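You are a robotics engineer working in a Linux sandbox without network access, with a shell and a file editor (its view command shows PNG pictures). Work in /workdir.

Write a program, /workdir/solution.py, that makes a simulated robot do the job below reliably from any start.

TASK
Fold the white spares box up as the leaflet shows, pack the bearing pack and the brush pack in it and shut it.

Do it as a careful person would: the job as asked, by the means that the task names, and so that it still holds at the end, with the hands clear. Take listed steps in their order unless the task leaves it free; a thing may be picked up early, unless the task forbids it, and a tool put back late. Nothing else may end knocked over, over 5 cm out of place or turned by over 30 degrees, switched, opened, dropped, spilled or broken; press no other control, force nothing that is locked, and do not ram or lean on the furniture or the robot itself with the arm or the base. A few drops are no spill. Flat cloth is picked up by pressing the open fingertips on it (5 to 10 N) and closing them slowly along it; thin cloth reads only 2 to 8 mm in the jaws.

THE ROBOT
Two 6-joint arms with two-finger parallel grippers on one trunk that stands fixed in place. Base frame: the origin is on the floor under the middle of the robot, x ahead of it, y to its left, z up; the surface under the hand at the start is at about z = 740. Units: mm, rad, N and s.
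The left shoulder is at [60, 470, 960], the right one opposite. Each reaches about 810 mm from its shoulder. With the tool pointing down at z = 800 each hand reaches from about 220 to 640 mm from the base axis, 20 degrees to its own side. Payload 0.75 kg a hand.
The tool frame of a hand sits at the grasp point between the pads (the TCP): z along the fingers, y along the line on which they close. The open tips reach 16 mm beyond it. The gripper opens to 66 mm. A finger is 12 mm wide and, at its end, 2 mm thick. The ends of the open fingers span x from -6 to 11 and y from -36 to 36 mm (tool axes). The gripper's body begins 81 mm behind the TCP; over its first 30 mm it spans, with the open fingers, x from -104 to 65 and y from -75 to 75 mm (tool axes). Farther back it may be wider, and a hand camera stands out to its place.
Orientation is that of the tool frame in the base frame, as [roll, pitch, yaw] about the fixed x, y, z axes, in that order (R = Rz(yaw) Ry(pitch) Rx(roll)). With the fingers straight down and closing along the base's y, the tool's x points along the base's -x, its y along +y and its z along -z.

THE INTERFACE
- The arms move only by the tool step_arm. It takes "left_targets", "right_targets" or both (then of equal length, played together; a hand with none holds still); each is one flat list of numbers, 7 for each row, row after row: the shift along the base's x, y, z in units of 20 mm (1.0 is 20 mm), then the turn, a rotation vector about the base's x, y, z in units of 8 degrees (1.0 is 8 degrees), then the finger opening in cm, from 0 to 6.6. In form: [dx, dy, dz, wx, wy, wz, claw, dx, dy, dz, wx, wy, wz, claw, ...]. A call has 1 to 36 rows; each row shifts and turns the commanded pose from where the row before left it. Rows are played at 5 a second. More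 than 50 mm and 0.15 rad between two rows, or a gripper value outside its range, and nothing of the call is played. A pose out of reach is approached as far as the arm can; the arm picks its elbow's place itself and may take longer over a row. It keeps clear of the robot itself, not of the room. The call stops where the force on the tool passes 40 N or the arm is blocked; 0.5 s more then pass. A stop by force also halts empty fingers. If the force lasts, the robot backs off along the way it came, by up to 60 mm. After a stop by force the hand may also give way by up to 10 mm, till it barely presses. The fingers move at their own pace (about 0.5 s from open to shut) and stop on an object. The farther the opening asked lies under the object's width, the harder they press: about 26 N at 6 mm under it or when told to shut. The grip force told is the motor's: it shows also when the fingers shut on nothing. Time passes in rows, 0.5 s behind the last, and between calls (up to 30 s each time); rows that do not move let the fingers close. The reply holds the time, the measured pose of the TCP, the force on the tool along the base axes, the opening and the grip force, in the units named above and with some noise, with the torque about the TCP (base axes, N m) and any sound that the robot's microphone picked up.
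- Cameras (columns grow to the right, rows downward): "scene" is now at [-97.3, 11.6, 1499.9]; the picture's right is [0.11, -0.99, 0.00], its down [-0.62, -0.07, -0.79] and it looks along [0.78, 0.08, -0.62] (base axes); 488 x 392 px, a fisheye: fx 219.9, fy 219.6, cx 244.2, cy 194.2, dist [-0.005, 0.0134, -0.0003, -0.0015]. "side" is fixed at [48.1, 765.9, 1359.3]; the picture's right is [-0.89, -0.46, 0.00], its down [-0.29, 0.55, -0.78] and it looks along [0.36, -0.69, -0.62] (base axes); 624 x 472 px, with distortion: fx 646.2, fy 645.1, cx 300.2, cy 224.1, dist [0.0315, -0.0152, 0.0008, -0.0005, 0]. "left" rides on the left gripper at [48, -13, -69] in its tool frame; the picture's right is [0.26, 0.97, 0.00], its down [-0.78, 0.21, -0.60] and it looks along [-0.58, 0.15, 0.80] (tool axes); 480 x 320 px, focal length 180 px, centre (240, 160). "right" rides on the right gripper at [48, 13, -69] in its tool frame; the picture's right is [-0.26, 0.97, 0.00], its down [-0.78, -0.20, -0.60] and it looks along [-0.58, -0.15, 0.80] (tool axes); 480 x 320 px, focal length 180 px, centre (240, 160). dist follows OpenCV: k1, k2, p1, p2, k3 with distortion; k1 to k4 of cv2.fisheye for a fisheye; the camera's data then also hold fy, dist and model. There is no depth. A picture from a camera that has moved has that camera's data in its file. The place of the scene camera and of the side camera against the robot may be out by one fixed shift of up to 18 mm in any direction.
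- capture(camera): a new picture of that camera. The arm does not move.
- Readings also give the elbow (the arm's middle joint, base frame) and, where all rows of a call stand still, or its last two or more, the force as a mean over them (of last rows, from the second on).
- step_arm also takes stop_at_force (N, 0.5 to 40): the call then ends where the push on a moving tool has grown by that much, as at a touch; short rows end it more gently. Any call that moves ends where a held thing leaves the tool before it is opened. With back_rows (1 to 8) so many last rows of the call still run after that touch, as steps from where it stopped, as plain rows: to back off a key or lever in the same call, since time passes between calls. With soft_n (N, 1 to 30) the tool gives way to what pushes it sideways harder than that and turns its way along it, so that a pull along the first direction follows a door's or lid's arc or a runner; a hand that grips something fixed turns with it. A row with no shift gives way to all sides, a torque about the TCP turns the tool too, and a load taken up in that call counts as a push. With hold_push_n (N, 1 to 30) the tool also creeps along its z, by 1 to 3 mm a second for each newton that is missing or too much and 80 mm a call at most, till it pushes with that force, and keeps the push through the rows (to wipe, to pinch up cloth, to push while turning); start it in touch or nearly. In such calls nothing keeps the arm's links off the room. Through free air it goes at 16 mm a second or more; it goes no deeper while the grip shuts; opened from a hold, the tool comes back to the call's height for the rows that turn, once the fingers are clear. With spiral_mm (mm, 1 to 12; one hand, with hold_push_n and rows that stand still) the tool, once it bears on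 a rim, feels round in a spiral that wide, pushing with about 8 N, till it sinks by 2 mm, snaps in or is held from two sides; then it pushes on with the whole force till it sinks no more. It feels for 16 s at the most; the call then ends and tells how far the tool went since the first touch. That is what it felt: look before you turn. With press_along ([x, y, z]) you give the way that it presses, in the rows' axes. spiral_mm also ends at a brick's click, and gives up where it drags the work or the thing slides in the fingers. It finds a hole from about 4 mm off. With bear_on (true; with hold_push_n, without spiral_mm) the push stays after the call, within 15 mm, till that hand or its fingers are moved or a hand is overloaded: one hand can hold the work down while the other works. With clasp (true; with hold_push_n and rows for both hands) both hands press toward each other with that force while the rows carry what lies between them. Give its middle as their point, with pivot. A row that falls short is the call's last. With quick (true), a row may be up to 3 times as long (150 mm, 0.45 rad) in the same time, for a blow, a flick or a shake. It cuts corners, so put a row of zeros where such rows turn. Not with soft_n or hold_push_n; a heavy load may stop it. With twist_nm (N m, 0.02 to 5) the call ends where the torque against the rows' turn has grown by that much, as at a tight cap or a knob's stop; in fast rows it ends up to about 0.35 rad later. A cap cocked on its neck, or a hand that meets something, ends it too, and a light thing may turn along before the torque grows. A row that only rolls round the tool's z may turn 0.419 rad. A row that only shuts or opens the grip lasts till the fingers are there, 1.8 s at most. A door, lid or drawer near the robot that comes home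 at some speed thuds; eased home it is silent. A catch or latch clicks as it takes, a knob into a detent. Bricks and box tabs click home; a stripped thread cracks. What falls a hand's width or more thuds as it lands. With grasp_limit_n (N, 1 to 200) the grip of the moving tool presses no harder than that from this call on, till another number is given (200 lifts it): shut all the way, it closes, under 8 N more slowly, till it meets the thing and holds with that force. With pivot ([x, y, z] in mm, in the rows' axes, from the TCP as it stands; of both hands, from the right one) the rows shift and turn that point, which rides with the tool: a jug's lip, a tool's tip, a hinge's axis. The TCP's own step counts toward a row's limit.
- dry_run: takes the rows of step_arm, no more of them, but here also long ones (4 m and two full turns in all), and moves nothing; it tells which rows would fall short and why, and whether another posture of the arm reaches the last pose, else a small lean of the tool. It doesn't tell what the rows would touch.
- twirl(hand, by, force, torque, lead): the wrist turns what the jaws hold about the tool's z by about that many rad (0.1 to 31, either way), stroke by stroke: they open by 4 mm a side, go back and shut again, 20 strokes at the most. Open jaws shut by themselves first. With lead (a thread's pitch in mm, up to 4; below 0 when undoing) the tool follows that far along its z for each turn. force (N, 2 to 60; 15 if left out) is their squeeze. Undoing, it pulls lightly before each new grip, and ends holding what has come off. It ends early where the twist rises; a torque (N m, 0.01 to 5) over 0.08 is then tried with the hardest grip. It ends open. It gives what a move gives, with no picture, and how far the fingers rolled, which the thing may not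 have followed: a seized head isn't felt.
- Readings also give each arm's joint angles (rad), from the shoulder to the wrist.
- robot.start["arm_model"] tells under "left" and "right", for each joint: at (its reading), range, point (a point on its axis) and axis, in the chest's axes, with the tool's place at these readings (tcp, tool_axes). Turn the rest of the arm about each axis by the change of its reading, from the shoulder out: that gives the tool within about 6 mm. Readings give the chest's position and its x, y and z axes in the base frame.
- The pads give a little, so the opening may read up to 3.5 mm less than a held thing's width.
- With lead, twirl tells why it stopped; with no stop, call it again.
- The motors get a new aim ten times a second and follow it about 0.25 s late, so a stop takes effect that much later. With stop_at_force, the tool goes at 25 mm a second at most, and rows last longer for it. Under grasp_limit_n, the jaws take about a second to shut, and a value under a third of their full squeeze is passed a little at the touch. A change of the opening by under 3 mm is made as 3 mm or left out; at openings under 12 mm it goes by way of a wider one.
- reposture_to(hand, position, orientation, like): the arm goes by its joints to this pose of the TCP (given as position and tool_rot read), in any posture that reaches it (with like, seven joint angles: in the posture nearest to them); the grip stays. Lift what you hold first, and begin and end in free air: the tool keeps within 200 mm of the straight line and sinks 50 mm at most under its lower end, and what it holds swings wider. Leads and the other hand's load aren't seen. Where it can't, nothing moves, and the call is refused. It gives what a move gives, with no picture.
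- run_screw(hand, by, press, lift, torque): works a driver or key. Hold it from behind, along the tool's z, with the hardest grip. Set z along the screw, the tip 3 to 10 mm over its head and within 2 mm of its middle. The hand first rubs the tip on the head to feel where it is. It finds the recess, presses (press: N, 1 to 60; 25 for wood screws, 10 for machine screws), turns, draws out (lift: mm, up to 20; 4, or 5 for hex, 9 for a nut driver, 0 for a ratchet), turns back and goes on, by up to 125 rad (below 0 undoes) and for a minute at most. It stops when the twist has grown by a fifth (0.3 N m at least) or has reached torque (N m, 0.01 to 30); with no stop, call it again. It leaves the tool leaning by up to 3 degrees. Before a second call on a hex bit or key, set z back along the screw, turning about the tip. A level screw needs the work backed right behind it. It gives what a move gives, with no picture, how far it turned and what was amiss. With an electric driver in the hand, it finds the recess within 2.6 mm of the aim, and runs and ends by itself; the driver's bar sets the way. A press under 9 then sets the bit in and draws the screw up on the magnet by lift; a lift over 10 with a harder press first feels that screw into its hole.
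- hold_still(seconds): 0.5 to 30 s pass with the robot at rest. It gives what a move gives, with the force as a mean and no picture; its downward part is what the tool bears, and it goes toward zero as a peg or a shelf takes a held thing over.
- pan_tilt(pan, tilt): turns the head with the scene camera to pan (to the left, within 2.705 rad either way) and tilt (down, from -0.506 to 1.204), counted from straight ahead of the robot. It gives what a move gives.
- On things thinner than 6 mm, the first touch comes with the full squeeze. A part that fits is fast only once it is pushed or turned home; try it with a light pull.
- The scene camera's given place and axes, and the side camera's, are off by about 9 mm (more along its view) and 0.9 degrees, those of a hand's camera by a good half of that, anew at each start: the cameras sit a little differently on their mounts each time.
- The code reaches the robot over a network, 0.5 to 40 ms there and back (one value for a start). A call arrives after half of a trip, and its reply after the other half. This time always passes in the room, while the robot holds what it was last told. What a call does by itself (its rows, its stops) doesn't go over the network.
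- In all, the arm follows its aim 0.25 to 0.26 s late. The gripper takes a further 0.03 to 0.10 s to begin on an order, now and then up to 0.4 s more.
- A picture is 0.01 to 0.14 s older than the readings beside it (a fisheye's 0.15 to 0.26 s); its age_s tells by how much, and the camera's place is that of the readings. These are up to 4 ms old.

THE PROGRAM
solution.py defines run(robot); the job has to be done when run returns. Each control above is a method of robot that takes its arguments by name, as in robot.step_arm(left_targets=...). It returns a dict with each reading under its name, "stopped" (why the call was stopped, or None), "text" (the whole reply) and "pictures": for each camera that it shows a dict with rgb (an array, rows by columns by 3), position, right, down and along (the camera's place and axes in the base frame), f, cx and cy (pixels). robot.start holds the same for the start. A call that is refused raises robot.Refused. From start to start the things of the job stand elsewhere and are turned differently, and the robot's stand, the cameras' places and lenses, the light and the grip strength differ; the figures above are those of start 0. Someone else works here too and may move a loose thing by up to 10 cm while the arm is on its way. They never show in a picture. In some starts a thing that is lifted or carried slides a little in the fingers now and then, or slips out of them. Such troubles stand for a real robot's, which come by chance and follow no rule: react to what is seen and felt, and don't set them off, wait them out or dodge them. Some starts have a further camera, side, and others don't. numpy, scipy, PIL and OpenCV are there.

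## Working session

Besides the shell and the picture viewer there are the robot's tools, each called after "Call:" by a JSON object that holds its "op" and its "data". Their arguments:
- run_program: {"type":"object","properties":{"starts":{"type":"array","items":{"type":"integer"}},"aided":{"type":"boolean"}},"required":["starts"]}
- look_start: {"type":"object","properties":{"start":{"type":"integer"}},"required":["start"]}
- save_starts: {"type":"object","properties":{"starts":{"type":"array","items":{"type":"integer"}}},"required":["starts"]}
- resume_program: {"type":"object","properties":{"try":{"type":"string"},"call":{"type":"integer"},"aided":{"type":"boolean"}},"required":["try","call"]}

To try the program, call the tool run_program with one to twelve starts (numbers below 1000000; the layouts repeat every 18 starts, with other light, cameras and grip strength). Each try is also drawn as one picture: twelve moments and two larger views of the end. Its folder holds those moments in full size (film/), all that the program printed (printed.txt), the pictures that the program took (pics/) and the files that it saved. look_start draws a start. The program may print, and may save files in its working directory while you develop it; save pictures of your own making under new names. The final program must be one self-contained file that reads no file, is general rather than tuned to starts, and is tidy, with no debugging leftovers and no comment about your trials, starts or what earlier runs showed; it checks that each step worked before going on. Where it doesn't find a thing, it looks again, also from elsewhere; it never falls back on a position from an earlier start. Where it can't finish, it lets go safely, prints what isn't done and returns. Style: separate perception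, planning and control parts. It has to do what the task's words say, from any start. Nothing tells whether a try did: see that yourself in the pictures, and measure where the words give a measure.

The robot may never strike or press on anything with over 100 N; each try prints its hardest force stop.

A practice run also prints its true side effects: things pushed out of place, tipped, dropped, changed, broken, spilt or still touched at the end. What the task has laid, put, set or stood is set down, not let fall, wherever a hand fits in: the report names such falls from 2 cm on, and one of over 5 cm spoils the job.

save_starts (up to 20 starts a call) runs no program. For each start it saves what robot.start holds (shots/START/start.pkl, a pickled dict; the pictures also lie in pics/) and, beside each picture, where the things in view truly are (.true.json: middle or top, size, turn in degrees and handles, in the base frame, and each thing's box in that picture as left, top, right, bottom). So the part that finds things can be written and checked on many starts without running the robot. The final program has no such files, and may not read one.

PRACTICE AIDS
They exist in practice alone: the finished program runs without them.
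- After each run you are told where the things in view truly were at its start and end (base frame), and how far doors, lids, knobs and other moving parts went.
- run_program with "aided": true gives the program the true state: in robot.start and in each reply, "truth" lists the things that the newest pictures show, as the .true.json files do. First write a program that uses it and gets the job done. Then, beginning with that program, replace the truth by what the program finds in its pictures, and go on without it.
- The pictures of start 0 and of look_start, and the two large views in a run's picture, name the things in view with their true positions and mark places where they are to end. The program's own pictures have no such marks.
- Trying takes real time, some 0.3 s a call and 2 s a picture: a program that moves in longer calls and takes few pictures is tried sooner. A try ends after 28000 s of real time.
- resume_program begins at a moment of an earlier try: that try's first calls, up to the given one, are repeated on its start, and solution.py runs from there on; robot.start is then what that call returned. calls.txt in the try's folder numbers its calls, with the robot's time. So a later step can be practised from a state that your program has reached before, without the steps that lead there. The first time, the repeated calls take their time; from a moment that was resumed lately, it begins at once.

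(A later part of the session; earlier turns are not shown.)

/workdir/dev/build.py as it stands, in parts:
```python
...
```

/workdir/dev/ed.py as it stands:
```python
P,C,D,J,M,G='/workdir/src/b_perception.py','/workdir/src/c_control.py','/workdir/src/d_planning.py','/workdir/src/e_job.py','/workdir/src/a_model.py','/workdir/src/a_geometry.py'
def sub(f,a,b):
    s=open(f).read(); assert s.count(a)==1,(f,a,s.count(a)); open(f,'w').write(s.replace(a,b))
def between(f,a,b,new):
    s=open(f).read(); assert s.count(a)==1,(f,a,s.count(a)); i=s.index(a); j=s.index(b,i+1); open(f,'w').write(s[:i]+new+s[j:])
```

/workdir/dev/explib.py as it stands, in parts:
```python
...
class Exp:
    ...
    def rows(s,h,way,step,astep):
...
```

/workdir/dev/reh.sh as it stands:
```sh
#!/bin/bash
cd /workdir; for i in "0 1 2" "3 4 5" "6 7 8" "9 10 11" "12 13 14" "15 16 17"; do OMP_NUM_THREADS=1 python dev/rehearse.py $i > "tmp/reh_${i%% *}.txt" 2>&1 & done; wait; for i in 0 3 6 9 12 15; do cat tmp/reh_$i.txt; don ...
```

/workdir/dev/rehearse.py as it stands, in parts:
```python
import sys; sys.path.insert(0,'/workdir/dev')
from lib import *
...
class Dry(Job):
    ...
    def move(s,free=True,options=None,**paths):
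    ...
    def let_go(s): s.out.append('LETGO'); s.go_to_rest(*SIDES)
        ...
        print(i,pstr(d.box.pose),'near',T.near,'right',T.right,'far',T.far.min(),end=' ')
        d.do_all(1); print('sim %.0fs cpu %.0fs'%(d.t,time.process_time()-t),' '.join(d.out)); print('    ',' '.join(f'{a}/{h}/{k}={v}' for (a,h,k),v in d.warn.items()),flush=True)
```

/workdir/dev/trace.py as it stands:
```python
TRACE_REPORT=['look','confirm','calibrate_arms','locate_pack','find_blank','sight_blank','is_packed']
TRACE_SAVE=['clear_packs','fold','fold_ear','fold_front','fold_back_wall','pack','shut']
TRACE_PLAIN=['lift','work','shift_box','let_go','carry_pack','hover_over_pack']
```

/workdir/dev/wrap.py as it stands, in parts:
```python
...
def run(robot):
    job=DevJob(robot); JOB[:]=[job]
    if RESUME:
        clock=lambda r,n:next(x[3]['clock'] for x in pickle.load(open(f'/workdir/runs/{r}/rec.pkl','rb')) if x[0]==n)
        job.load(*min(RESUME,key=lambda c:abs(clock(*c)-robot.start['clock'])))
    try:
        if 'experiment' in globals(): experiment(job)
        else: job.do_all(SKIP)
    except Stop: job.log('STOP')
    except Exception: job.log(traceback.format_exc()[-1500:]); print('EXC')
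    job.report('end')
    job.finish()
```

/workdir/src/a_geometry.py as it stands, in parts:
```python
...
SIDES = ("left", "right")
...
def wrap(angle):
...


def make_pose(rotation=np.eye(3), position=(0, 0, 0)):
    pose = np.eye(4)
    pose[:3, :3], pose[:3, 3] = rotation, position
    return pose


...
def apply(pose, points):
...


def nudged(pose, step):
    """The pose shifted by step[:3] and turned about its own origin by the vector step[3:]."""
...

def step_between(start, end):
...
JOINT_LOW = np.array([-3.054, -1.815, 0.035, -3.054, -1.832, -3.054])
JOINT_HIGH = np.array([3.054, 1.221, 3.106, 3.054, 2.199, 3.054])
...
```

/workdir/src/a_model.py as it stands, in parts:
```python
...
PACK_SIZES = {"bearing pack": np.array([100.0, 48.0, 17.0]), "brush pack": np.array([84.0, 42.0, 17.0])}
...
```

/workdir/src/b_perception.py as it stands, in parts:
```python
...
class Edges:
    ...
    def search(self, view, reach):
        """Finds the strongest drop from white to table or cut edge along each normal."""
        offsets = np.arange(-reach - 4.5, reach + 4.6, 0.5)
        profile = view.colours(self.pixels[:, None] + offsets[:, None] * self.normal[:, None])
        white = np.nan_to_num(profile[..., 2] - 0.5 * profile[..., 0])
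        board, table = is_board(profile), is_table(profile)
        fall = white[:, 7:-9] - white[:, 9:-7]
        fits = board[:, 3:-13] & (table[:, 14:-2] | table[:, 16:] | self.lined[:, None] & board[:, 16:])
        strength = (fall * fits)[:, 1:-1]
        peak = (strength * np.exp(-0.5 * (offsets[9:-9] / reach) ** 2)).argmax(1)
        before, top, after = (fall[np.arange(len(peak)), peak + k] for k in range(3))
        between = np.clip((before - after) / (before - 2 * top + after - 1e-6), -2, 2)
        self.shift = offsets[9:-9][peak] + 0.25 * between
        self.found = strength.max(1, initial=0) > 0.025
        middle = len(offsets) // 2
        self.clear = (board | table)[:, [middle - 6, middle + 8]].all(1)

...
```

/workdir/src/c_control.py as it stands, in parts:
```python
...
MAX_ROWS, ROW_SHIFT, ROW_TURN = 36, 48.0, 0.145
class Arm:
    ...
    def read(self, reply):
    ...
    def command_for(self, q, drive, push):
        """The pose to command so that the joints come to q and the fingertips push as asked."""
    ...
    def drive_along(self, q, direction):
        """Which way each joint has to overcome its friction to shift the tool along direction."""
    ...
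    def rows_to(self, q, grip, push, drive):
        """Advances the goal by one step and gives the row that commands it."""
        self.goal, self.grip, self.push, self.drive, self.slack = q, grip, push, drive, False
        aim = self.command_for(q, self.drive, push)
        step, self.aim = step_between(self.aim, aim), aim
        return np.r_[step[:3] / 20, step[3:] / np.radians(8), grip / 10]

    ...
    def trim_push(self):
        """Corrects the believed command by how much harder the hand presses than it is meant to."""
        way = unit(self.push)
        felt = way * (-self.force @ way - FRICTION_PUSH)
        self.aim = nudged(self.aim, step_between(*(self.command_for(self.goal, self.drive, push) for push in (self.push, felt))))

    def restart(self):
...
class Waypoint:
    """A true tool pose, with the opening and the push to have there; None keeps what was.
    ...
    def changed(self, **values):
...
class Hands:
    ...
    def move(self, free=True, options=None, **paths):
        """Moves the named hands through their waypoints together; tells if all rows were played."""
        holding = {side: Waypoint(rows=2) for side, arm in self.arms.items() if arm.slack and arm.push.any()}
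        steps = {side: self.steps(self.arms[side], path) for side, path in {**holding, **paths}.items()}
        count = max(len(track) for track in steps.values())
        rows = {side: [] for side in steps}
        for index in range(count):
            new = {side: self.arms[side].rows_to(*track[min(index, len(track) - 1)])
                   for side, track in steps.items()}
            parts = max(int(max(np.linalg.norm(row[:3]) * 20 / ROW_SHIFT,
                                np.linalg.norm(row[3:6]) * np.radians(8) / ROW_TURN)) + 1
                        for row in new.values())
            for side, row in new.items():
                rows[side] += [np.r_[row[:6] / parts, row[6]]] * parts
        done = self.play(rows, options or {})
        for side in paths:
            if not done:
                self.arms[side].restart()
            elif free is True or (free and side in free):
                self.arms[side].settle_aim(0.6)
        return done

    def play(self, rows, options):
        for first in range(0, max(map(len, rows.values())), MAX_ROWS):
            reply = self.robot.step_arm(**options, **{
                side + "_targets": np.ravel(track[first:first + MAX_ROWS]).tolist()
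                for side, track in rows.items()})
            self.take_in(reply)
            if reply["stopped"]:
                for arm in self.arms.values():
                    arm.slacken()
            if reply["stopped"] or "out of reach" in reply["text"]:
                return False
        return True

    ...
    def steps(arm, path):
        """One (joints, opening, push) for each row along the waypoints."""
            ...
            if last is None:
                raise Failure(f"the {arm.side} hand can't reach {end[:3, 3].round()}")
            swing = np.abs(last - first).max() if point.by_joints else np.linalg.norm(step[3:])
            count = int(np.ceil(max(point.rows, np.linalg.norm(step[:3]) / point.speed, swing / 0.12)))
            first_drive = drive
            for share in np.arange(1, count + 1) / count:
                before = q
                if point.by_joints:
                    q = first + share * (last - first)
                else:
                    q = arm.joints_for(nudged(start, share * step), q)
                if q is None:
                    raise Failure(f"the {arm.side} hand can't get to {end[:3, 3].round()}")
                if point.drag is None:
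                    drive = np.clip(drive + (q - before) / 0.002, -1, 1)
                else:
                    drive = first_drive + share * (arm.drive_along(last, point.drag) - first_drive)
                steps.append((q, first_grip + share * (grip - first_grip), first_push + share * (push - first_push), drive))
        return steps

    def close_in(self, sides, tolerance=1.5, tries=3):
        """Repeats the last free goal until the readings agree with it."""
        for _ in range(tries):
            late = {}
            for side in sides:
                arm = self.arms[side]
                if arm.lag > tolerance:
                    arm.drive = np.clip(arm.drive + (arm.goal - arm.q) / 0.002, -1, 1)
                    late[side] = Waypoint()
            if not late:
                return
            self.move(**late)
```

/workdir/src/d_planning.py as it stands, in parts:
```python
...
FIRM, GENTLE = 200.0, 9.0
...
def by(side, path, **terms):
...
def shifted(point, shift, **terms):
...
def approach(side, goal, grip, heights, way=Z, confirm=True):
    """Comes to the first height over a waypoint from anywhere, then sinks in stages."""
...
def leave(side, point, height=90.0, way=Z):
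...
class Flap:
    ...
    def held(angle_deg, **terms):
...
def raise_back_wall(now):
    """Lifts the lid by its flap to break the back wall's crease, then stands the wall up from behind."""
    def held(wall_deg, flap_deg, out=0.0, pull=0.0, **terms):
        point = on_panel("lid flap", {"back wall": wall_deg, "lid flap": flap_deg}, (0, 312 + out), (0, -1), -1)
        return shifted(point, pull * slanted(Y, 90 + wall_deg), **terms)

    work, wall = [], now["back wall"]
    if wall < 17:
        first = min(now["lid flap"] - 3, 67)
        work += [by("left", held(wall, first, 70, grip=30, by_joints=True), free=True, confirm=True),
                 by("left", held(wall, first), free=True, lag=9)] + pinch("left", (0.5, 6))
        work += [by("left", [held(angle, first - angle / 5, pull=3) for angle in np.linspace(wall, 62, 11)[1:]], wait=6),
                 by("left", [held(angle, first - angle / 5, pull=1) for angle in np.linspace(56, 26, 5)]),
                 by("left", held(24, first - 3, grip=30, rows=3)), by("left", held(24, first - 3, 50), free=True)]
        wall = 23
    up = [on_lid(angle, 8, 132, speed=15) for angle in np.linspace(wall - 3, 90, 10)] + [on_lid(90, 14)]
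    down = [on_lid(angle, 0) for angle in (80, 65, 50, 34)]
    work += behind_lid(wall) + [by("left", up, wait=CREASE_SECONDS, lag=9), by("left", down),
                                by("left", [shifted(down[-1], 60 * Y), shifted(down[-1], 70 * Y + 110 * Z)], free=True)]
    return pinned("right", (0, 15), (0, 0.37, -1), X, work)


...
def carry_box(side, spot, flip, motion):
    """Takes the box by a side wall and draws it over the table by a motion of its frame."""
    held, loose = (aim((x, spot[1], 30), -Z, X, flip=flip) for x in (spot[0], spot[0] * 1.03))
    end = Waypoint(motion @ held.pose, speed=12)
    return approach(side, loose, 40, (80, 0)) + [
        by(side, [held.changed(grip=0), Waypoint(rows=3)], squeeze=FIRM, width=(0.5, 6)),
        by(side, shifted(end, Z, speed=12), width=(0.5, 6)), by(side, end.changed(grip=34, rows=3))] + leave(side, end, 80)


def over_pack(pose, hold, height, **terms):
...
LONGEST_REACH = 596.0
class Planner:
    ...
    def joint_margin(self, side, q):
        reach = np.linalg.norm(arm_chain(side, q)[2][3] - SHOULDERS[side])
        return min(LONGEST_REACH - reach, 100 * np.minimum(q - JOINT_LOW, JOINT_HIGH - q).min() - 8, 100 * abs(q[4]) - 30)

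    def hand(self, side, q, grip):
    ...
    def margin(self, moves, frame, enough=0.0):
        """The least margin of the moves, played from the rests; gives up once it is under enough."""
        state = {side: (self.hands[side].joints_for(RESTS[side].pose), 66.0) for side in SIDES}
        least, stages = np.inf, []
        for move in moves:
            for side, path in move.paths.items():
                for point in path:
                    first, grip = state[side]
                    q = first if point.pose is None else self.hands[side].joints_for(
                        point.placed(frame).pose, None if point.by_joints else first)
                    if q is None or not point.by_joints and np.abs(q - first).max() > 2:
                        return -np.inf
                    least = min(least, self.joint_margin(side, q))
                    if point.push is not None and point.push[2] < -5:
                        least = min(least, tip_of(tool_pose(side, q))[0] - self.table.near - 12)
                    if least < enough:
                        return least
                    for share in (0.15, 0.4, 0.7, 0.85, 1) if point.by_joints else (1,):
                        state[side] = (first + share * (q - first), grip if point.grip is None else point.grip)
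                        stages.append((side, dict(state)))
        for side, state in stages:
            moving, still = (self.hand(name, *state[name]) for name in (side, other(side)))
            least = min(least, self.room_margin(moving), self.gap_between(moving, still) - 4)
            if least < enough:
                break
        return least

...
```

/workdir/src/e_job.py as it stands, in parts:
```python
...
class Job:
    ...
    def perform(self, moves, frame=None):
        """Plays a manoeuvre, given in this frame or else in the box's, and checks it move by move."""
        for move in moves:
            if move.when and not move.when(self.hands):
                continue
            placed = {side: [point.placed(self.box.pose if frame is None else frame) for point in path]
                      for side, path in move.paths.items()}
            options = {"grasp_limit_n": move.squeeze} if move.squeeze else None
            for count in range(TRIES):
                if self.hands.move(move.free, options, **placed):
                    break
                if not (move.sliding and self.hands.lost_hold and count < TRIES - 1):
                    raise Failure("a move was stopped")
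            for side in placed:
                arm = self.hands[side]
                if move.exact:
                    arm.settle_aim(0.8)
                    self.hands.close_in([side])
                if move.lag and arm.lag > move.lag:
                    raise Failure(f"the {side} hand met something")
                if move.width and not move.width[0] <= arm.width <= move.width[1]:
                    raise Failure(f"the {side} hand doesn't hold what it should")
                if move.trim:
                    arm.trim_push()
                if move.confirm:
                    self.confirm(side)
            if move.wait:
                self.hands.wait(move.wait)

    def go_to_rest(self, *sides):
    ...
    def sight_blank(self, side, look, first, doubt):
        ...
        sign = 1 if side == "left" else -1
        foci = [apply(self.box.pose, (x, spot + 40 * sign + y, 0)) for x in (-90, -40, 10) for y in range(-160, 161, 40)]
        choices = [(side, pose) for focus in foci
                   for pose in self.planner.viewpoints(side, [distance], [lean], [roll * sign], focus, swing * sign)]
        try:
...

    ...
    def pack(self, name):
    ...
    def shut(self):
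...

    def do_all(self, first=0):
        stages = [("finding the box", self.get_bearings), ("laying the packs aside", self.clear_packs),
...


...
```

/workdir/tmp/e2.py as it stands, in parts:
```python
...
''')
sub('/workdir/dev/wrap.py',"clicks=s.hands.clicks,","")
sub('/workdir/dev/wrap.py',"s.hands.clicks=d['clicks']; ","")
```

```bash
cd /workdir && python - <<'E'
import sys; sys.path.insert(0,'/workdir/dev')
from ed import *
sub(C,'''        self.aim = nudged(self.aim, step_between(*(self.command_for(self.goal, self.drive, push) for push in (self.push, felt))))
''','''        meant, made = (self.command_for(self.goal, self.drive, push) for push in (self.push, felt))
        self.aim = nudged(self.aim, step_between(meant, made))
''')
sub(C,'''                steps.append((q, first_grip + share * (grip - first_grip), first_push + share * (push - first_push), drive))
''','''                steps.append((q, between(first_grip, grip, share), between(first_push, push, share), drive))
''')
sub(C,'q = first + share * (last - first)','q = between(first, last, share)')
sub(C,'drive = first_drive + share * (arm.drive_along(last, point.drag) - first_drive)','drive = between(first_drive, arm.drive_along(last, point.drag), share)')
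sub(D,'(first + share * (q - first), grip if','(between(first, q, share), grip if')
sub(G,'''def make_pose(''','''def between(first, last, share):
    return first + share * (last - first)


def make_pose(''')
sub(P,'''        between = np.clip((before - after) / (before - 2 * top + after - 1e-6), -2, 2)
        self.shift = offsets[9:-9][peak] + 0.25 * between''','''        vertex = np.clip((before - after) / (before - 2 * top + after - 1e-6), -2, 2)
        self.shift = offsets[9:-9][peak] + 0.25 * vertex''')
sub(C,'elif free is True or (free and side in free):','elif free:')
sub(C,'grip / 10]','min(grip, 66) / 10]')
between_=between
src=open(C).read()
i=src.index('    def close_in(')
src=src[:i]+'''    def close_in(self, side, tolerance=1.5, tries=3):
        """Repeats a hand's last goal until the readings agree with it."""
        arm = self.arms[side]
        for _ in range(tries):
            if arm.lag <= tolerance:
                return
            arm.drive = np.clip(arm.drive + (arm.goal - arm.q) / 0.002, -1, 1)
            self.move(**{side: Waypoint()})
'''
open(C,'w').write(src)
sub(J,'self.hands.close_in([side])','self.hands.close_in(side)')
sub(C,'''            reply = self.robot.step_arm(**options, **{
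                side + "_targets": np.ravel(track[first:first + MAX_ROWS]).tolist()
                for side, track in rows.items()})
''','''            targets = {side + "_targets": np.ravel(track[first:first + MAX_ROWS]).tolist()
                       for side, track in rows.items()}
            try:
                reply = self.robot.step_arm(**targets, **options)
            except self.robot.Refused:
                return False
''')
sub(D,'''        work += [by("left", [held(angle, first - angle / 5, pull=3) for angle in np.linspace(wall, 62, 11)[1:]], wait=6),
''','''        lift = [held(angle, first - angle / 5, pull=3) for angle in np.linspace(wall, 62, 11)[1:]]
        work += [by("left", lift, wait=6),
''')
sub(D,'''    return approach(side, loose, 40, (80, 0)) + [
        by(side, [held.changed(grip=0), Waypoint(rows=3)], squeeze=FIRM, width=(0.5, 6)),
        by(side, shifted(end, Z, speed=12), width=(0.5, 6)), by(side, end.changed(grip=34, rows=3))] + leave(side, end, 80)
''','''    return approach(side, loose, 40, (80, 0)) + [
        by(side, [held.changed(grip=0), Waypoint(rows=3)], squeeze=FIRM, width=(0.5, 6)),
        by(side, shifted(end, Z, speed=12), width=(0.5, 6)),
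        by(side, end.changed(grip=34, rows=3))] + leave(side, end, 80)
''')
sub(D,'''        return min(LONGEST_REACH - reach, 100 * np.minimum(q - JOINT_LOW, JOINT_HIGH - q).min() - 8, 100 * abs(q[4]) - 30)
''','''        travel = np.minimum(q - JOINT_LOW, JOINT_HIGH - q).min()
        return min(LONGEST_REACH - reach, 100 * travel - 8, 100 * abs(q[4]) - 30)
''')
sub(J,'''        foci = [apply(self.box.pose, (x, spot + 40 * sign + y, 0)) for x in (-90, -40, 10) for y in range(-160, 161, 40)]
''','''        foci = [apply(self.box.pose, (x, spot + 40 * sign + y, 0))
                for x in (-90, -40, 10) for y in range(-160, 161, 40)]
''')
src=open(J).read()
i=src.index('    def do_all(')
src=src[:i]+'''    def stages(self):
        return [("finding the box", self.get_bearings), ("laying the packs aside", self.clear_packs),
                ("folding the box", self.fold_box),
                *((f"packing the {name}", lambda name=name: self.pack(name)) for name in PACK_SIZES),
                ("shutting the box", self.shut), ("drawing the hands back", lambda: self.go_to_rest(*SIDES))]

    def do_all(self):
        stages = self.stages()
        for index, (_, stage) in enumerate(stages):
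            try:
                stage()
            except (Failure, self.robot.Refused) as failure:
                print(f"Not done: {', '.join(name for name, _ in stages[index:])} ({failure}).")
                self.let_go()
                return
        print("The box is folded, packed and shut.")


def run(robot):
    Job(robot).do_all()
'''
open(J,'w').write(src)
sub('/workdir/dev/wrap.py','else: job.do_all(SKIP)','else: st=job.stages()[SKIP:]; job.stages=lambda:st; job.do_all()')
sub('/workdir/dev/rehearse.py','d.do_all(1);','st=d.stages()[1:]; d.stages=lambda:st; d.do_all();')
E
cat > dev/unused.py <<'E'
import ast,re,glob,collections
src=''.join(open(f).read() for f in sorted(glob.glob('/workdir/src/*.py')))
t=ast.parse(src); words=collections.Counter(re.findall(r'\w+',src))
for n in ast.walk(t):
    if isinstance(n,(ast.FunctionDef,ast.ClassDef)) and words[n.name]<2: print('unused def',n.name)
    if isinstance(n,ast.FunctionDef):
        loads={x.id for x in ast.walk(n) if isinstance(x,ast.Name) and isinstance(x.ctx,ast.Load)}
        for x in ast.walk(n):
            if isinstance(x,ast.Name) and isinstance(x.ctx,ast.Store) and x.id not in loads and x.id!='_': print('unused local',n.name,x.id)
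        for a in n.args.args:
            if a.arg not in loads and a.arg!='self': print('unused arg',n.name,a.arg)
st={x.attr for x in ast.walk(t) if isinstance(x,ast.Attribute) and isinstance(x.ctx,ast.Store)}; ld={x.attr for x in ast.walk(t) if isinstance(x,ast.Attribute) and isinstance(x.ctx,ast.Load)}
print('attrs never read',st-ld)
for n in t.body:
    if isinstance(n,ast.Assign):
        for x in ast.walk(n.targets[0]):
            if isinstance(x,ast.Name) and words[x.id]<2: print('unused const',x.id)
E
python dev/unused.py; awk 'length>120{print FILENAME": "FNR": "length}' src/*.py; bash dev/reh.sh | cut -c1-250
```

```text
unused def __getitem__
unused arg attempt count
unused arg attempt count
unused arg attempt count
unused arg attempt count
unused arg attempt count
attrs never read set()
0 (426,119,-10.1) near 244 right -500 far 612 The box is folded, packed and shut.
sim 984s cpu 5s be(0, 1)(320,-370,0) br(0, 1)(460,-370,0) [I^>385,-45,0] [RB>400,30,0] [F>385,10,0] [K>392,-130,0] [B>385,-30,0] be(0, 1)(385,-46,742.9,0) br(8, 1)(385,9,742.9,0)
1 (449,91,4.5) near 336 right -504 far 704 The box is folded, packed and shut.
sim 1031s cpu 6s be(0, 1)(406,-370,0) br(24, 1)(546,-370,-22.9) [L^>475,115,4] [R^>400,85,0] [I^>400,-60,0] [RB>400,30,0] [F>445,-20,-10] [K>407,-130,0] [LW^>422,-55,-10] [LW>407,-130,0] [B>400,-30,0] be(0, 1)(400,-46,742.9,-0) br(8, 1)(400,9,742.9,-
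2 (396,147,33.1) near 240 right -548 far 596 The box is folded, packed and shut.
sim 1014s cpu 6s be(0, 1)(320,-370,0) br(0, 1)(460,-370,0) [L^>415,85,33] [L>430,10,33] [I^>385,-45,0] [RB>400,30,0] [F>385,10,0] [K>392,-130,0] [B>385,-30,0] be(0, 1)(385,-46,742.9,0) br(8, 1)(385,9,742.9,0)
3 (428,100,-7.8) near 288 right -548 far 644 The box is folded, packed and shut.
sim 1010s cpu 5s be(0, 1)(358,-370,0) br(8, 1)(498,-370,0) [R^>400,85,0] [I^>385,-45,0] [RB>400,30,0] [F>400,-5,0] [K>392,-130,0] [LW^>422,-115,0] [B>385,-30,0] be(0, 1)(385,-46,742.9,0) br(8, 1)(385,9,742.9,0)
4 (362,61,32.3) near 240 right -552 far 588 The box is folded, packed and shut.
sim 1016s cpu 6s be(0, 1)(320,-370,0) br(0, 1)(460,-370,0) [L^>415,85,32] [L>430,10,32] [I^>385,-45,0] [RB>400,30,0] [F>385,10,0] [K>392,-130,0] [B>385,-30,0] be(0, 1)(385,-46,742.9,-0) br(8, 1)(385,9,742.9,-0)
5 (464,157,9.4) near 240 right -496 far 592 The box is folded, packed and shut.
sim 995s cpu 6s be(0, 1)(320,-370,0) br(16, 1)(460,-370,0) [L>415,85,9] [I^>385,-45,0] [RB>400,30,0] [F>385,10,0] [K>392,-130,0] [B>385,-30,0] be(0, 1)(385,-46,742.9,-0) br(8, 1)(385,9,742.9,-0)
6 (321,182,12.2) near 240 right -500 far 548 The box is folded, packed and shut.
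sim 1007s cpu 5s be(0, -1)(320,-370,0) br(0, 1)(460,-370,0) [L^>415,85,12] [I^>385,-45,0] [RB>400,30,0] [F>385,10,0] [K>392,-130,0] [B>385,-30,0] be(0, 1)(385,-46,742.9,-0) br(8, 1)(385,9,742.9,-0)
7 (476,82,12.3) near 240 right -552 far 596 The box is folded, packed and shut.
sim 987s cpu 5s be(0, 1)(320,-370,0) br(0, 1)(460,-370,0) [R^>400,85,0] [I^>385,-45,0] [RB>400,30,0] [F>385,10,0] [K>392,-130,0] [B>385,-30,0] be(0, 1)(385,-46,742.9,0) br(8, 1)(385,9,742.9,0)
8 (402,132,-1.3) near 240 right -544 far 604 The box is folded, packed and shut.
sim 982s cpu 6s be(0, 1)(320,-370,0) br(0, 1)(460,-370,0) [I^>385,-45,0] [RB>400,30,0] [F>385,10,0] [K>392,-130,0] [B>385,-30,0] be(0, 1)(385,-46,742.9,-0) br(8, 1)(385,9,742.9,-0)
9 (375,45,-5.5) near 228 right -548 far 620 The box is folded, packed and shut.
sim 993s cpu 5s be(0, 1)(320,-370,0) br(0, 1)(460,-370,0) [L^>400,85,-6] [I^>385,-45,0] [RB>400,30,0] [F>385,10,0] [K>392,-130,0] [B>385,-30,0] be(0, 1)(385,-46,742.9,0) br(8, 1)(385,9,742.9,0)
10 (417,134,-23) near 240 right -552 far 656 The box is folded, packed and shut.
sim 1011s cpu 6s be(0, 1)(320,-370,0) br(0, 1)(460,-370,0) [L>445,175,-23] [R^>400,85,0] [I^>385,-45,0] [RB>400,30,0] [F>385,10,0] [K>392,-130,0] [B>385,-30,0] be(0, 1)(385,-46,742.9,-0) br(8, 1)(385,9,742.9,-0)
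11 (442,63,-8.4) near 228 right -552 far 616 The box is folded, packed and shut.
sim 994s cpu 6s be(0, -1)(320,-370,0) br(0, 1)(460,-370,0) [R^>400,85,0] [I^>385,-45,0] [RB>400,30,0] [F>385,10,0] [K>392,-130,0] [B>385,-30,0] be(0, 1)(385,-46,742.9,0) br(8, 1)(385,9,742.9,0)
12 (424,135,26.6) near 236 right -556 far 624 The box is folded, packed and shut.
sim 997s cpu 6s br(0, 1)(320,-370,0) be(0, 1)(460,-370,0) [L>430,40,27] [I^>385,-45,0] [RB>400,30,0] [F>385,10,0] [K>392,-130,0] [B>385,-30,0] be(0, 1)(385,-46,742.9,-0) br(0, 1)(385,9,742.9,-0)
13 (391,78,-28.3) near 244 right -544 far 608 The box is folded, packed and shut.
sim 1014s cpu 6s be(0, 1)(320,-370,0) br(8, 1)(460,-370,0) [L>445,175,-28] [R^>400,85,0] [I^>385,-45,0] [RB>400,30,0] [F>385,10,0] [K>392,-130,0] [B>385,-30,0] be(0, 1)(385,-46,742.9,-0) br(8, 1)(385,9,742.9,-0)
14 (452,123,-3.7) near 240 right -552 far 668 The box is folded, packed and shut.
sim 989s cpu 6s be(0, 1)(320,-370,0) br(0, 1)(460,-370,0) [R^>400,85,0] [I^>385,-45,0] [RB>400,30,0] [F>385,10,0] [K>392,-130,0] [B>385,-30,0] be(0, 1)(385,-46,742.9,-0) br(8, 1)(385,9,742.9,-0)
15 (443,40,-16.2) near 244 right -548 far 632 The box is folded, packed and shut.
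sim 1022s cpu 5s be(0, 1)(320,-370,0) br(0, 1)(460,-370,0) [L^>400,85,-16] [L>445,160,-16] [R^>400,85,0] [I^>385,-45,0] [RB>400,30,0] [F>385,10,0] [K>392,-130,0] [B>385,-30,0] be(0, 1)(385,-46,742.9,-0) br(8, 1)(385,9,742.9,-0)
16 (426,77,8.4) near 240 right -560 far 576 The box is folded, packed and shut.
sim 976s cpu 5s be(0, 1)(320,-370,0) br(0, 1)(460,-370,0) [I^>385,-45,0] [RB>400,30,0] [F>385,10,0] [K>392,-130,0] [B>385,-30,0] be(0, 1)(385,-46,742.9,-0) br(8, 1)(385,9,742.9,-0)
17 (420,94,-3.5) near 292 right -552 far 652 The box is folded, packed and shut.
sim 1004s cpu 6s be(0, 1)(362,-370,0) br(8, 1)(502,-370,0) [I^>385,-45,0] [RB>400,30,0] [F>400,-5,0] [K>392,-130,0] [LW^>422,-115,0] [B>385,-30,0] be(0, 1)(385,-46,742.9,0) br(8, 1)(385,9,742.9,0)
```

```bash
cd /workdir && python dev/build.py final && cp solution.py tmp/final_v1.py && grep -n -i -e truth -e "open(" -e pickle solution.py; wc -l solution.py
```

```text
1906 solution.py
```

Call:
{"op": "run_program", "data": {"starts": [108,109,110,111,112,113,114,115,116,117,118,119]}}

```text
start 108: the program ran to its end; ended at 1297 s after 634 calls; force stops 0; side effects: none; picture: runs/052_start108/film.png
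truly, at the start (base frame, mm): white spares box middle [426.0, 119.0, 741.0], turned -10.0 degrees; bearing pack middle [370.0, -135.0, 748.0], turned -9.0 degrees; white spares box inside top [427.0, 121.0, 743.0], turned -10.0 degrees; brush pack middle [488.0, -161.0, 748.0], turned -16.0 degrees; white spares box left side middle [319.0, 138.0, 741.0], turned to -0.0 degrees (shut 90.0, open 0.0); white spares box inner wall middle [396.0, -49.0, 741.0], turned to -0.0 degrees (shut 90.0, open 0.0); white spares box left front ear middle [300.0, 32.0, 741.0], turned to -0.0 degrees (shut 90.0, open 0.0); white spares box left back ear middle [338.0, 244.0, 741.0], turned to 0.0 degrees (shut 90.0, open 0.0); white spares box wall top middle [402.0, -19.0, 741.0], turned to -0.0 degrees (shut 90.0, open 0.0); white spares box front wall middle [407.0, 11.0, 741.0], turned to -0.0 degrees (shut 90.0, open 0.0); white spares box back wall middle [445.0, 227.0, 741.0], turned to -0.0 degrees (shut 90.0, open 0.0); white spares box right side middle [534.0, 100.0, 741.0], turned to -0.0 degrees (shut 90.0, open 0.0); white spares box left lid wing middle [367.0, 349.0, 741.0], turned to 0.0 degrees (shut 90.0, open 0.0); white spares box right front ear middle [515.0, -6.0, 741.0], turned to -0.0 degrees (shut 90.0, open 0.0); white spares box right back ear middle [552.0, 206.0, 741.0], turned to 0.0 degrees (shut 90.0, open 0.0); white spares box lid middle [463.0, 329.0, 741.0], turned to 0.0 degrees (shut 90.0, open 0.0)
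truly, at the end (base frame, mm): white spares box middle [387.0, -28.0, 741.0], turned 0.0 degrees; bearing pack middle [387.0, -52.0, 751.0], turned 2.0 degrees; white spares box inside top [387.0, -26.0, 743.0], turned 0.0 degrees; brush pack middle [385.0, 6.0, 751.0], turned 1.0 degrees; white spares box wall top middle [388.0, -107.0, 796.0], turned to 92.1 degrees (shut 90.0, open 0.0); white spares box left front ear middle [336.0, -107.0, 769.0], turned to 89.6 degrees (shut 90.0, open 0.0); white spares box front wall middle [388.0, -110.0, 769.0], turned to 89.5 degrees (shut 90.0, open 0.0); white spares box inner wall middle [388.0, -103.0, 769.0], turned to 87.1 degrees (shut 90.0, open 0.0); white spares box lid flap middle [388.0, -98.0, 769.0], turned to 85.9 degrees (shut 90.0, open 0.0); white spares box right front ear middle [440.0, -106.0, 769.0], turned to 89.6 degrees (shut 90.0, open 0.0); white spares box left back ear middle [335.0, 50.0, 769.0], turned to 89.5 degrees (shut 90.0, open 0.0); white spares box back wall middle [387.0, 55.0, 769.0], turned to 87.8 degrees (shut 90.0, open 0.0); white spares box left side middle [306.0, -29.0, 769.0], turned to 89.7 degrees (shut 90.0, open 0.0); white spares box lid middle [387.0, -21.0, 794.0], turned to 93.9 degrees (shut 90.0, open 0.0); white spares box left lid wing middle [312.0, -24.0, 773.0], turned to 94.1 degrees (shut 90.0, open 0.0); white spares box right back ear middle [439.0, 51.0, 769.0], turned to 89.5 degrees (shut 90.0, open 0.0)
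truly, parts that move: white spares box left side turns from 90 (shut) to 0 (open) degrees: -0 at the start, -0 to 143.6 on the way, 89.7 at the end; white spares box inner wall turns from 90 (shut) to 0 (open) degrees: -0 at the start, -0 to 125.3 on the way, 87.1 at the end; white spares box left front ear turns from 90 (shut) to 0 (open) degrees: -0 at the start, -20.4 to 149.9 on the way, 89.6 at the end; white spares box left back ear turns from 90 (shut) to 0 (open) degrees: 0 at the start, -20.4 to 149.6 on the way, 89.5 at the end; white spares box wall top turns from 90 (shut) to 0 (open) degrees: -0 at the start, -0 to 94.1 on the way, 92.1 at the end; white spares box front wall turns from 90 (shut) to 0 (open) degrees: -0 at the start, -0.2 to 90.5 on the way, 89.5 at the end; white spares box back wall turns from 90 (shut) to 0 (open) degrees: -0 at the start, -1.7 to 90.5 on the way, 87.8 at the end; white spares box right side turns from 90 (shut) to 0 (open) degrees: -0 at the start, -0 to 141.7 on the way, 89.7 at the end
The box is folded, packed and shut.

start 109: the program ran to its end; ended at 1356 s after 679 calls; force stops 0; side effects: none; picture: runs/052_start109/film.png
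truly, at the start (base frame, mm): white spares box middle [449.0, 91.0, 741.0], turned 5.0 degrees; bearing pack middle [483.0, -184.0, 748.0], turned 4.0 degrees; white spares box inside top [449.0, 93.0, 743.0], turned 5.0 degrees; brush pack middle [596.0, -152.0, 748.0], turned -7.0 degrees; white spares box left side middle [340.0, 83.0, 741.0], turned to -0.0 degrees (shut 90.0, open 0.0); white spares box left back ear middle [332.0, 190.0, 741.0], turned to 0.0 degrees (shut 90.0, open 0.0); white spares box left front ear middle [349.0, -25.0, 741.0], turned to -0.0 degrees (shut 90.0, open 0.0); white spares box back wall middle [440.0, 200.0, 741.0], turned to -0.0 degrees (shut 90.0, open 0.0); white spares box front wall middle [457.0, -18.0, 741.0], turned to -0.0 degrees (shut 90.0, open 0.0); white spares box wall top middle [460.0, -48.0, 741.0], turned to -0.0 degrees (shut 90.0, open 0.0); white spares box left lid wing middle [334.0, 299.0, 741.0], turned to 0.0 degrees (shut 90.0, open 0.0); white spares box right side middle [558.0, 100.0, 741.0], turned to -0.0 degrees (shut 90.0, open 0.0); white spares box inner wall middle [462.0, -79.0, 741.0], turned to -0.0 degrees (shut 90.0, open 0.0); white spares box lid middle [432.0, 304.0, 741.0], turned to 0.0 degrees (shut 90.0, open 0.0); white spares box right back ear middle [549.0, 207.0, 741.0], turned to 0.0 degrees (shut 90.0, open 0.0); white spares box right front ear middle [566.0, -7.0, 741.0], turned to -0.0 degrees (shut 90.0, open 0.0)
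truly, at the end (base frame, mm): white spares box middle [416.0, -24.0, 741.0], turned -2.0 degrees; bearing pack middle [412.0, -52.0, 751.0], turned -1.0 degrees; white spares box inside top [416.0, -23.0, 743.0], turned -2.0 degrees; brush pack middle [415.0, 8.0, 751.0], turned -1.0 degrees; white spares box wall top middle [412.0, -103.0, 797.0], turned to 90.1 degrees (shut 90.0, open 0.0); white spares box left front ear middle [361.0, -101.0, 769.0], turned to 89.6 degrees (shut 90.0, open 0.0); white spares box front wall middle [412.0, -106.0, 769.0], turned to 89.5 degrees (shut 90.0, open 0.0); white spares box inner wall middle [413.0, -99.0, 769.0], turned to 89.1 degrees (shut 90.0, open 0.0); white spares box lid flap middle [413.0, -94.0, 768.0], turned to 85.7 degrees (shut 90.0, open 0.0); white spares box right front ear middle [465.0, -105.0, 769.0], turned to 89.6 degrees (shut 90.0, open 0.0); white spares box left back ear middle [367.0, 56.0, 769.0], turned to 89.5 degrees (shut 90.0, open 0.0); white spares box back wall middle [419.0, 58.0, 769.0], turned to 87.9 degrees (shut 90.0, open 0.0); white spares box right back ear middle [471.0, 52.0, 769.0], turned to 89.8 degrees (shut 90.0, open 0.0); white spares box left side middle [334.0, -21.0, 769.0], turned to 90.5 degrees (shut 90.0, open 0.0)
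truly, parts that move: white spares box left side turns from 90 (shut) to 0 (open) degrees: -0 at the start, -0 to 145.3 on the way, 90.5 at the end; white spares box left back ear turns from 90 (shut) to 0 (open) degrees: 0 at the start, -25.1 to 152.4 on the way, 89.5 at the end; white spares box left front ear turns from 90 (shut) to 0 (open) degrees: -0 at the start, -25.1 to 150.2 on the way, 89.6 at the end; white spares box back wall turns from 90 (shut) to 0 (open) degrees: -0 at the start, -1.1 to 90.5 on the way, 87.9 at the end; white spares box front wall turns from 90 (shut) to 0 (open) degrees: -0 at the start, -0.2 to 90.5 on the way, 89.5 at the end; white spares box wall top turns from 90 (shut) to 0 (open) degrees: -0 at the start, -0.1 to 92.1 on the way, 90.1 at the end; white spares box left lid wing turns from 90 (shut) to 0 (open) degrees: 0 at the start, 0 to 172 on the way, 102.5 at the end; white spares box right side turns from 90 (shut) to 0 (open) degrees: -0 at the start, -0 to 140.7 on the way, 89.7 at the end
The box is folded, packed and shut.

start 110: the program ran to its end; ended at 1272 s after 630 calls; force stops 1, the hardest at 46 N; side effects: none; picture: runs/052_start110/film.png
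truly, at the start (base frame, mm): white spares box middle [396.0, 147.0, 741.0], turned 33.0 degrees; bearing pack middle [292.0, -163.0, 748.0], turned -12.0 degrees; white spares box inside top [395.0, 148.0, 743.0], turned 33.0 degrees; brush pack middle [473.0, -205.0, 748.0], turned 43.0 degrees; white spares box left side middle [304.0, 88.0, 741.0], turned to -0.0 degrees (shut 90.0, open 0.0); white spares box left front ear middle [363.0, -3.0, 741.0], turned to -0.0 degrees (shut 90.0, open 0.0); white spares box left back ear middle [246.0, 178.0, 741.0], turned to 0.0 degrees (shut 90.0, open 0.0); white spares box front wall middle [455.0, 55.0, 741.0], turned to -0.0 degrees (shut 90.0, open 0.0); white spares box back wall middle [336.0, 239.0, 741.0], turned to -0.0 degrees (shut 90.0, open 0.0); white spares box wall top middle [472.0, 30.0, 741.0], turned to -0.0 degrees (shut 90.0, open 0.0); white spares box inner wall middle [489.0, 4.0, 741.0], turned to -0.0 degrees (shut 90.0, open 0.0); white spares box right side middle [487.0, 207.0, 741.0], turned to -0.0 degrees (shut 90.0, open 0.0); white spares box right front ear middle [546.0, 116.0, 741.0], turned to -0.0 degrees (shut 90.0, open 0.0); white spares box right back ear middle [428.0, 297.0, 741.0], turned to 0.0 degrees (shut 90.0, open 0.0); white spares box left lid wing middle [195.0, 275.0, 741.0], turned to 0.0 degrees (shut 90.0, open 0.0); white spares box lid middle [279.0, 326.0, 741.0], turned to -0.0 degrees (shut 90.0, open 0.0)
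truly, at the end (base frame, mm): white spares box middle [387.0, -31.0, 741.0], turned 1.0 degrees; bearing pack middle [388.0, -53.0, 751.0], turned 1.0 degrees; white spares box inside top [387.0, -30.0, 743.0], turned 1.0 degrees; brush pack middle [382.0, 6.0, 751.0], turned 1.0 degrees; white spares box wall top middle [388.0, -110.0, 796.0], turned to 90.6 degrees (shut 90.0, open 0.0); white spares box left front ear middle [336.0, -111.0, 769.0], turned to 89.6 degrees (shut 90.0, open 0.0); white spares box front wall middle [388.0, -113.0, 769.0], turned to 89.5 degrees (shut 90.0, open 0.0); white spares box inner wall middle [388.0, -106.0, 769.0], turned to 88.6 degrees (shut 90.0, open 0.0); white spares box lid flap middle [388.0, -102.0, 767.0], turned to 87.1 degrees (shut 90.0, open 0.0); white spares box right front ear middle [440.0, -109.0, 769.0], turned to 89.6 degrees (shut 90.0, open 0.0); white spares box left back ear middle [333.0, 46.0, 769.0], turned to 89.6 degrees (shut 90.0, open 0.0); white spares box back wall middle [386.0, 50.0, 769.0], turned to 89.5 degrees (shut 90.0, open 0.0); white spares box left side middle [305.0, -33.0, 769.0], turned to 89.6 degrees (shut 90.0, open 0.0); white spares box left lid wing middle [313.0, -29.0, 772.0], turned to 97.1 degrees (shut 90.0, open 0.0); white spares box lid middle [387.0, -26.0, 793.0], turned to 93.0 degrees (shut 90.0, open 0.0); white spares box right back ear middle [438.0, 48.0, 769.0], turned to 89.6 degrees (shut 90.0, open 0.0)
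truly, parts that move: white spares box left side turns from 90 (shut) to 0 (open) degrees: -0 at the start, -0 to 140.8 on the way, 89.6 at the end; white spares box left front ear turns from 90 (shut) to 0 (open) degrees: -0 at the start, -12.5 to 149.1 on the way, 89.6 at the end; white spares box left back ear turns from 90 (shut) to 0 (open) degrees: 0 at the start, -12.5 to 148.9 on the way, 89.6 at the end; white spares box front wall turns from 90 (shut) to 0 (open) degrees: -0 at the start, -0.2 to 90.5 on the way, 89.5 at the end; white spares box back wall turns from 90 (shut) to 0 (open) degrees: -0 at the start, -1.7 to 90.5 on the way, 89.5 at the end; white spares box wall top turns from 90 (shut) to 0 (open) degrees: -0 at the start, -0 to 92.7 on the way, 90.6 at the end; white spares box inner wall turns from 90 (shut) to 0 (open) degrees: -0 at the start, -0 to 130.6 on the way, 88.6 at the end; white spares box right side turns from 90 (shut) to 0 (open) degrees: -0 at the start, -0 to 144.5 on the way, 89.6 at the end
The box is folded, packed and shut.

start 111: the program ran to its end; ended at 1266 s after 619 calls; force stops 0; side effects: none; picture: runs/052_start111/film.png
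truly, at the start (base frame, mm): white spares box middle [428.0, 100.0, 741.0], turned -8.0 degrees; bearing pack middle [387.0, -228.0, 748.0], turned 28.0 degrees; white spares box inside top [428.0, 102.0, 743.0], turned -8.0 degrees; brush pack middle [562.0, -166.0, 748.0], turned -1.0 degrees; white spares box left side middle [320.0, 115.0, 741.0], turned to -0.0 degrees (shut 90.0, open 0.0); white spares box left front ear middle [305.0, 9.0, 741.0], turned to -0.0 degrees (shut 90.0, open 0.0); white spares box left back ear middle [334.0, 222.0, 741.0], turned to 0.0 degrees (shut 90.0, open 0.0); white spares box inner wall middle [405.0, -69.0, 741.0], turned to -0.0 degrees (shut 90.0, open 0.0); white spares box front wall middle [413.0, -8.0, 741.0], turned to -0.0 degrees (shut 90.0, open 0.0); white spares box back wall middle [443.0, 209.0, 741.0], turned to -0.0 degrees (shut 90.0, open 0.0); white spares box wall top middle [409.0, -39.0, 741.0], turned to -0.0 degrees (shut 90.0, open 0.0); white spares box right side middle [536.0, 85.0, 741.0], turned to -0.0 degrees (shut 90.0, open 0.0); white spares box left lid wing middle [360.0, 328.0, 741.0], turned to 0.0 degrees (shut 90.0, open 0.0); white spares box right front ear middle [521.0, -21.0, 741.0], turned to -0.0 degrees (shut 90.0, open 0.0); white spares box right back ear middle [550.0, 192.0, 741.0], turned to 0.0 degrees (shut 90.0, open 0.0); white spares box lid middle [457.0, 312.0, 741.0], turned to 0.0 degrees (shut 90.0, open 0.0)
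truly, at the end (base frame, mm): white spares box middle [380.0, -33.0, 741.0], turned -1.0 degrees; bearing pack middle [382.0, -56.0, 751.0], turned 0.0 degrees; white spares box inside top [380.0, -31.0, 743.0], turned -1.0 degrees; brush pack middle [383.0, 2.0, 751.0], turned -2.0 degrees; white spares box wall top middle [378.0, -111.0, 797.0], turned to 86.1 degrees (shut 90.0, open 0.0); white spares box left front ear middle [325.0, -110.0, 769.0], turned to 89.6 degrees (shut 90.0, open 0.0); white spares box front wall middle [378.0, -115.0, 769.0], turned to 89.5 degrees (shut 90.0, open 0.0); white spares box inner wall middle [378.0, -108.0, 770.0], turned to 93.2 degrees (shut 90.0, open 0.0); white spares box lid flap middle [378.0, -103.0, 767.0], turned to 85.3 degrees (shut 90.0, open 0.0); white spares box right front ear middle [430.0, -113.0, 769.0], turned to 89.6 degrees (shut 90.0, open 0.0); white spares box left back ear middle [329.0, 47.0, 769.0], turned to 89.7 degrees (shut 90.0, open 0.0); white spares box back wall middle [382.0, 50.0, 769.0], turned to 87.9 degrees (shut 90.0, open 0.0); white spares box left side middle [298.0, -31.0, 769.0], turned to 89.7 degrees (shut 90.0, open 0.0); white spares box lid middle [380.0, -26.0, 793.0], turned to 94.5 degrees (shut 90.0, open 0.0); white spares box left lid wing middle [304.0, -26.0, 772.0], turned to 92.8 degrees (shut 90.0, open 0.0); white spares box right back ear middle [434.0, 44.0, 769.0], turned to 90.0 degrees (shut 90.0, open 0.0)
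truly, parts that move: white spares box left side turns from 90 (shut) to 0 (open) degrees: -0 at the start, -0 to 142.7 on the way, 89.7 at the end; white spares box left front ear turns from 90 (shut) to 0 (open) degrees: -0 at the start, -17.9 to 149.1 on the way, 89.6 at the end; white spares box left back ear turns from 90 (shut) to 0 (open) degrees: 0 at the start, -17.9 to 153.7 on the way, 89.7 at the end; white spares box inner wall turns from 90 (shut) to 0 (open) degrees: -0 at the start, -0 to 130.7 on the way, 93.2 at the end; white spares box front wall turns from 90 (shut) to 0 (open) degrees: -0 at the start, -0.2 to 90.5 on the way, 89.5 at the end; white spares box back wall turns from 90 (shut) to 0 (open) degrees: -0 at the start, -1.6 to 90.5 on the way, 87.9 at the end; white spares box wall top turns from 90 (shut) to 0 (open) degrees: -0 at the start, -0 to 87.5 on the way, 86.1 at the end; white spares box right side turns from 90 (shut) to 0 (open) degrees: -0 at the start, -0 to 140.4 on the way, 89.7 at the end
The box is folded, packed and shut.

start 112: the program ran to its end; ended at 1202 s after 594 calls; force stops 0; side effects: none; picture: runs/052_start112/film.png
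truly, at the start (base frame, mm): white spares box middle [362.0, 61.0, 741.0], turned 32.0 degrees; bearing pack middle [280.0, -173.0, 748.0], turned 13.0 degrees; white spares box inside top [361.0, 62.0, 743.0], turned 32.0 degrees; brush pack middle [492.0, -196.0, 748.0], turned 31.0 degrees; white spares box left front ear middle [327.0, -88.0, 741.0], turned to -0.0 degrees (shut 90.0, open 0.0); white spares box inner wall middle [453.0, -83.0, 741.0], turned to -0.0 degrees (shut 90.0, open 0.0); white spares box wall top middle [437.0, -58.0, 741.0], turned to -0.0 degrees (shut 90.0, open 0.0); white spares box front wall middle [421.0, -32.0, 741.0], turned to -0.0 degrees (shut 90.0, open 0.0); white spares box back wall middle [304.0, 153.0, 741.0], turned to -0.0 degrees (shut 90.0, open 0.0); white spares box left side middle [270.0, 3.0, 741.0], turned to -0.0 degrees (shut 90.0, open 0.0); white spares box right side middle [455.0, 119.0, 741.0], turned to -0.0 degrees (shut 90.0, open 0.0); white spares box left back ear middle [213.0, 94.0, 741.0], turned to 0.0 degrees (shut 90.0, open 0.0); white spares box right back ear middle [397.0, 210.0, 741.0], turned to 0.0 degrees (shut 90.0, open 0.0); white spares box right front ear middle [512.0, 28.0, 741.0], turned to -0.0 degrees (shut 90.0, open 0.0); white spares box lid middle [248.0, 241.0, 741.0], turned to -0.0 degrees (shut 90.0, open 0.0); white spares box left lid wing middle [164.0, 192.0, 741.0], turned to 0.0 degrees (shut 90.0, open 0.0)
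truly, at the end (base frame, mm): white spares box middle [382.0, -25.0, 741.0], turned 1.0 degrees; bearing pack middle [384.0, -47.0, 751.0], turned 3.0 degrees; white spares box inside top [382.0, -24.0, 743.0], turned 1.0 degrees; brush pack middle [378.0, 11.0, 751.0], turned 1.0 degrees; white spares box wall top middle [383.0, -104.0, 797.0], turned to 89.3 degrees (shut 90.0, open 0.0); white spares box left front ear middle [331.0, -105.0, 769.0], turned to 89.6 degrees (shut 90.0, open 0.0); white spares box front wall middle [383.0, -107.0, 769.0], turned to 89.5 degrees (shut 90.0, open 0.0); white spares box inner wall middle [383.0, -100.0, 769.0], turned to 90.0 degrees (shut 90.0, open 0.0); white spares box lid flap middle [383.0, -95.0, 769.0], turned to 86.1 degrees (shut 90.0, open 0.0); white spares box right front ear middle [435.0, -103.0, 769.0], turned to 89.6 degrees (shut 90.0, open 0.0); white spares box left back ear middle [328.0, 52.0, 769.0], turned to 89.5 degrees (shut 90.0, open 0.0); white spares box back wall middle [380.0, 57.0, 769.0], turned to 87.8 degrees (shut 90.0, open 0.0); white spares box right back ear middle [433.0, 54.0, 769.0], turned to 89.6 degrees (shut 90.0, open 0.0); white spares box left side middle [300.0, -27.0, 769.0], turned to 89.6 degrees (shut 90.0, open 0.0); white spares box left lid wing middle [306.0, -22.0, 773.0], turned to 94.3 degrees (shut 90.0, open 0.0); white spares box lid middle [382.0, -18.0, 794.0], turned to 93.7 degrees (shut 90.0, open 0.0)
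truly, parts that move: white spares box left front ear turns from 90 (shut) to 0 (open) degrees: -0 at the start, -18.5 to 149.7 on the way, 89.6 at the end; white spares box inner wall turns from 90 (shut) to 0 (open) degrees: -0 at the start, -0 to 134.5 on the way, 90 at the end; white spares box wall top turns from 90 (shut) to 0 (open) degrees: -0 at the start, -0 to 91.4 on the way, 89.3 at the end; white spares box front wall turns from 90 (shut) to 0 (open) degrees: -0 at the start, -0.2 to 90.5 on the way, 89.5 at the end; white spares box back wall turns from 90 (shut) to 0 (open) degrees: -0 at the start, -2.4 to 90.5 on the way, 87.8 at the end; white spares box left side turns from 90 (shut) to 0 (open) degrees: -0 at the start, -0 to 143 on the way, 89.6 at the end; white spares box right side turns from 90 (shut) to 0 (open) degrees: -0 at the start, -0 to 143.1 on the way, 89.7 at the end; white spares box left back ear turns from 90 (shut) to 0 (open) degrees: 0 at the start, -18.4 to 149.7 on the way, 89.5 at the end
The box is folded, packed and shut.

start 113: the program ran to its end; ended at 1162 s after 571 calls; force stops 0; side effects: none; picture: runs/052_start113/film.png
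truly, at the start (base frame, mm): white spares box middle [464.0, 157.0, 741.0], turned 9.0 degrees; bearing pack middle [294.0, -107.0, 748.0], turned -16.0 degrees; white spares box inside top [463.0, 158.0, 743.0], turned 9.0 degrees; brush pack middle [549.0, -115.0, 748.0], turned -26.0 degrees; white spares box back wall middle [446.0, 265.0, 741.0], turned to -0.0 degrees (shut 90.0, open 0.0); white spares box left back ear middle [339.0, 245.0, 741.0], turned to 0.0 degrees (shut 90.0, open 0.0); white spares box left side middle [356.0, 139.0, 741.0], turned to 0.0 degrees (shut 90.0, open 0.0); white spares box lid middle [429.0, 367.0, 741.0], turned to 0.0 degrees (shut 90.0, open 0.0); white spares box right back ear middle [554.0, 281.0, 741.0], turned to 0.0 degrees (shut 90.0, open 0.0); white spares box right side middle [571.0, 175.0, 741.0], turned to 0.0 degrees (shut 90.0, open 0.0); white spares box left lid wing middle [331.0, 354.0, 741.0], turned to 0.0 degrees (shut 90.0, open 0.0); white spares box front wall middle [482.0, 49.0, 741.0], turned to -0.0 degrees (shut 90.0, open 0.0); white spares box left front ear middle [374.0, 33.0, 741.0], turned to -0.0 degrees (shut 90.0, open 0.0); white spares box wall top middle [487.0, 18.0, 741.0], turned to 0.0 degrees (shut 90.0, open 0.0); white spares box right lid wing middle [525.0, 387.0, 741.0], turned to 0.0 degrees (shut 90.0, open 0.0); leaflet middle [699.0, 200.0, 873.0], turned -86.0 degrees
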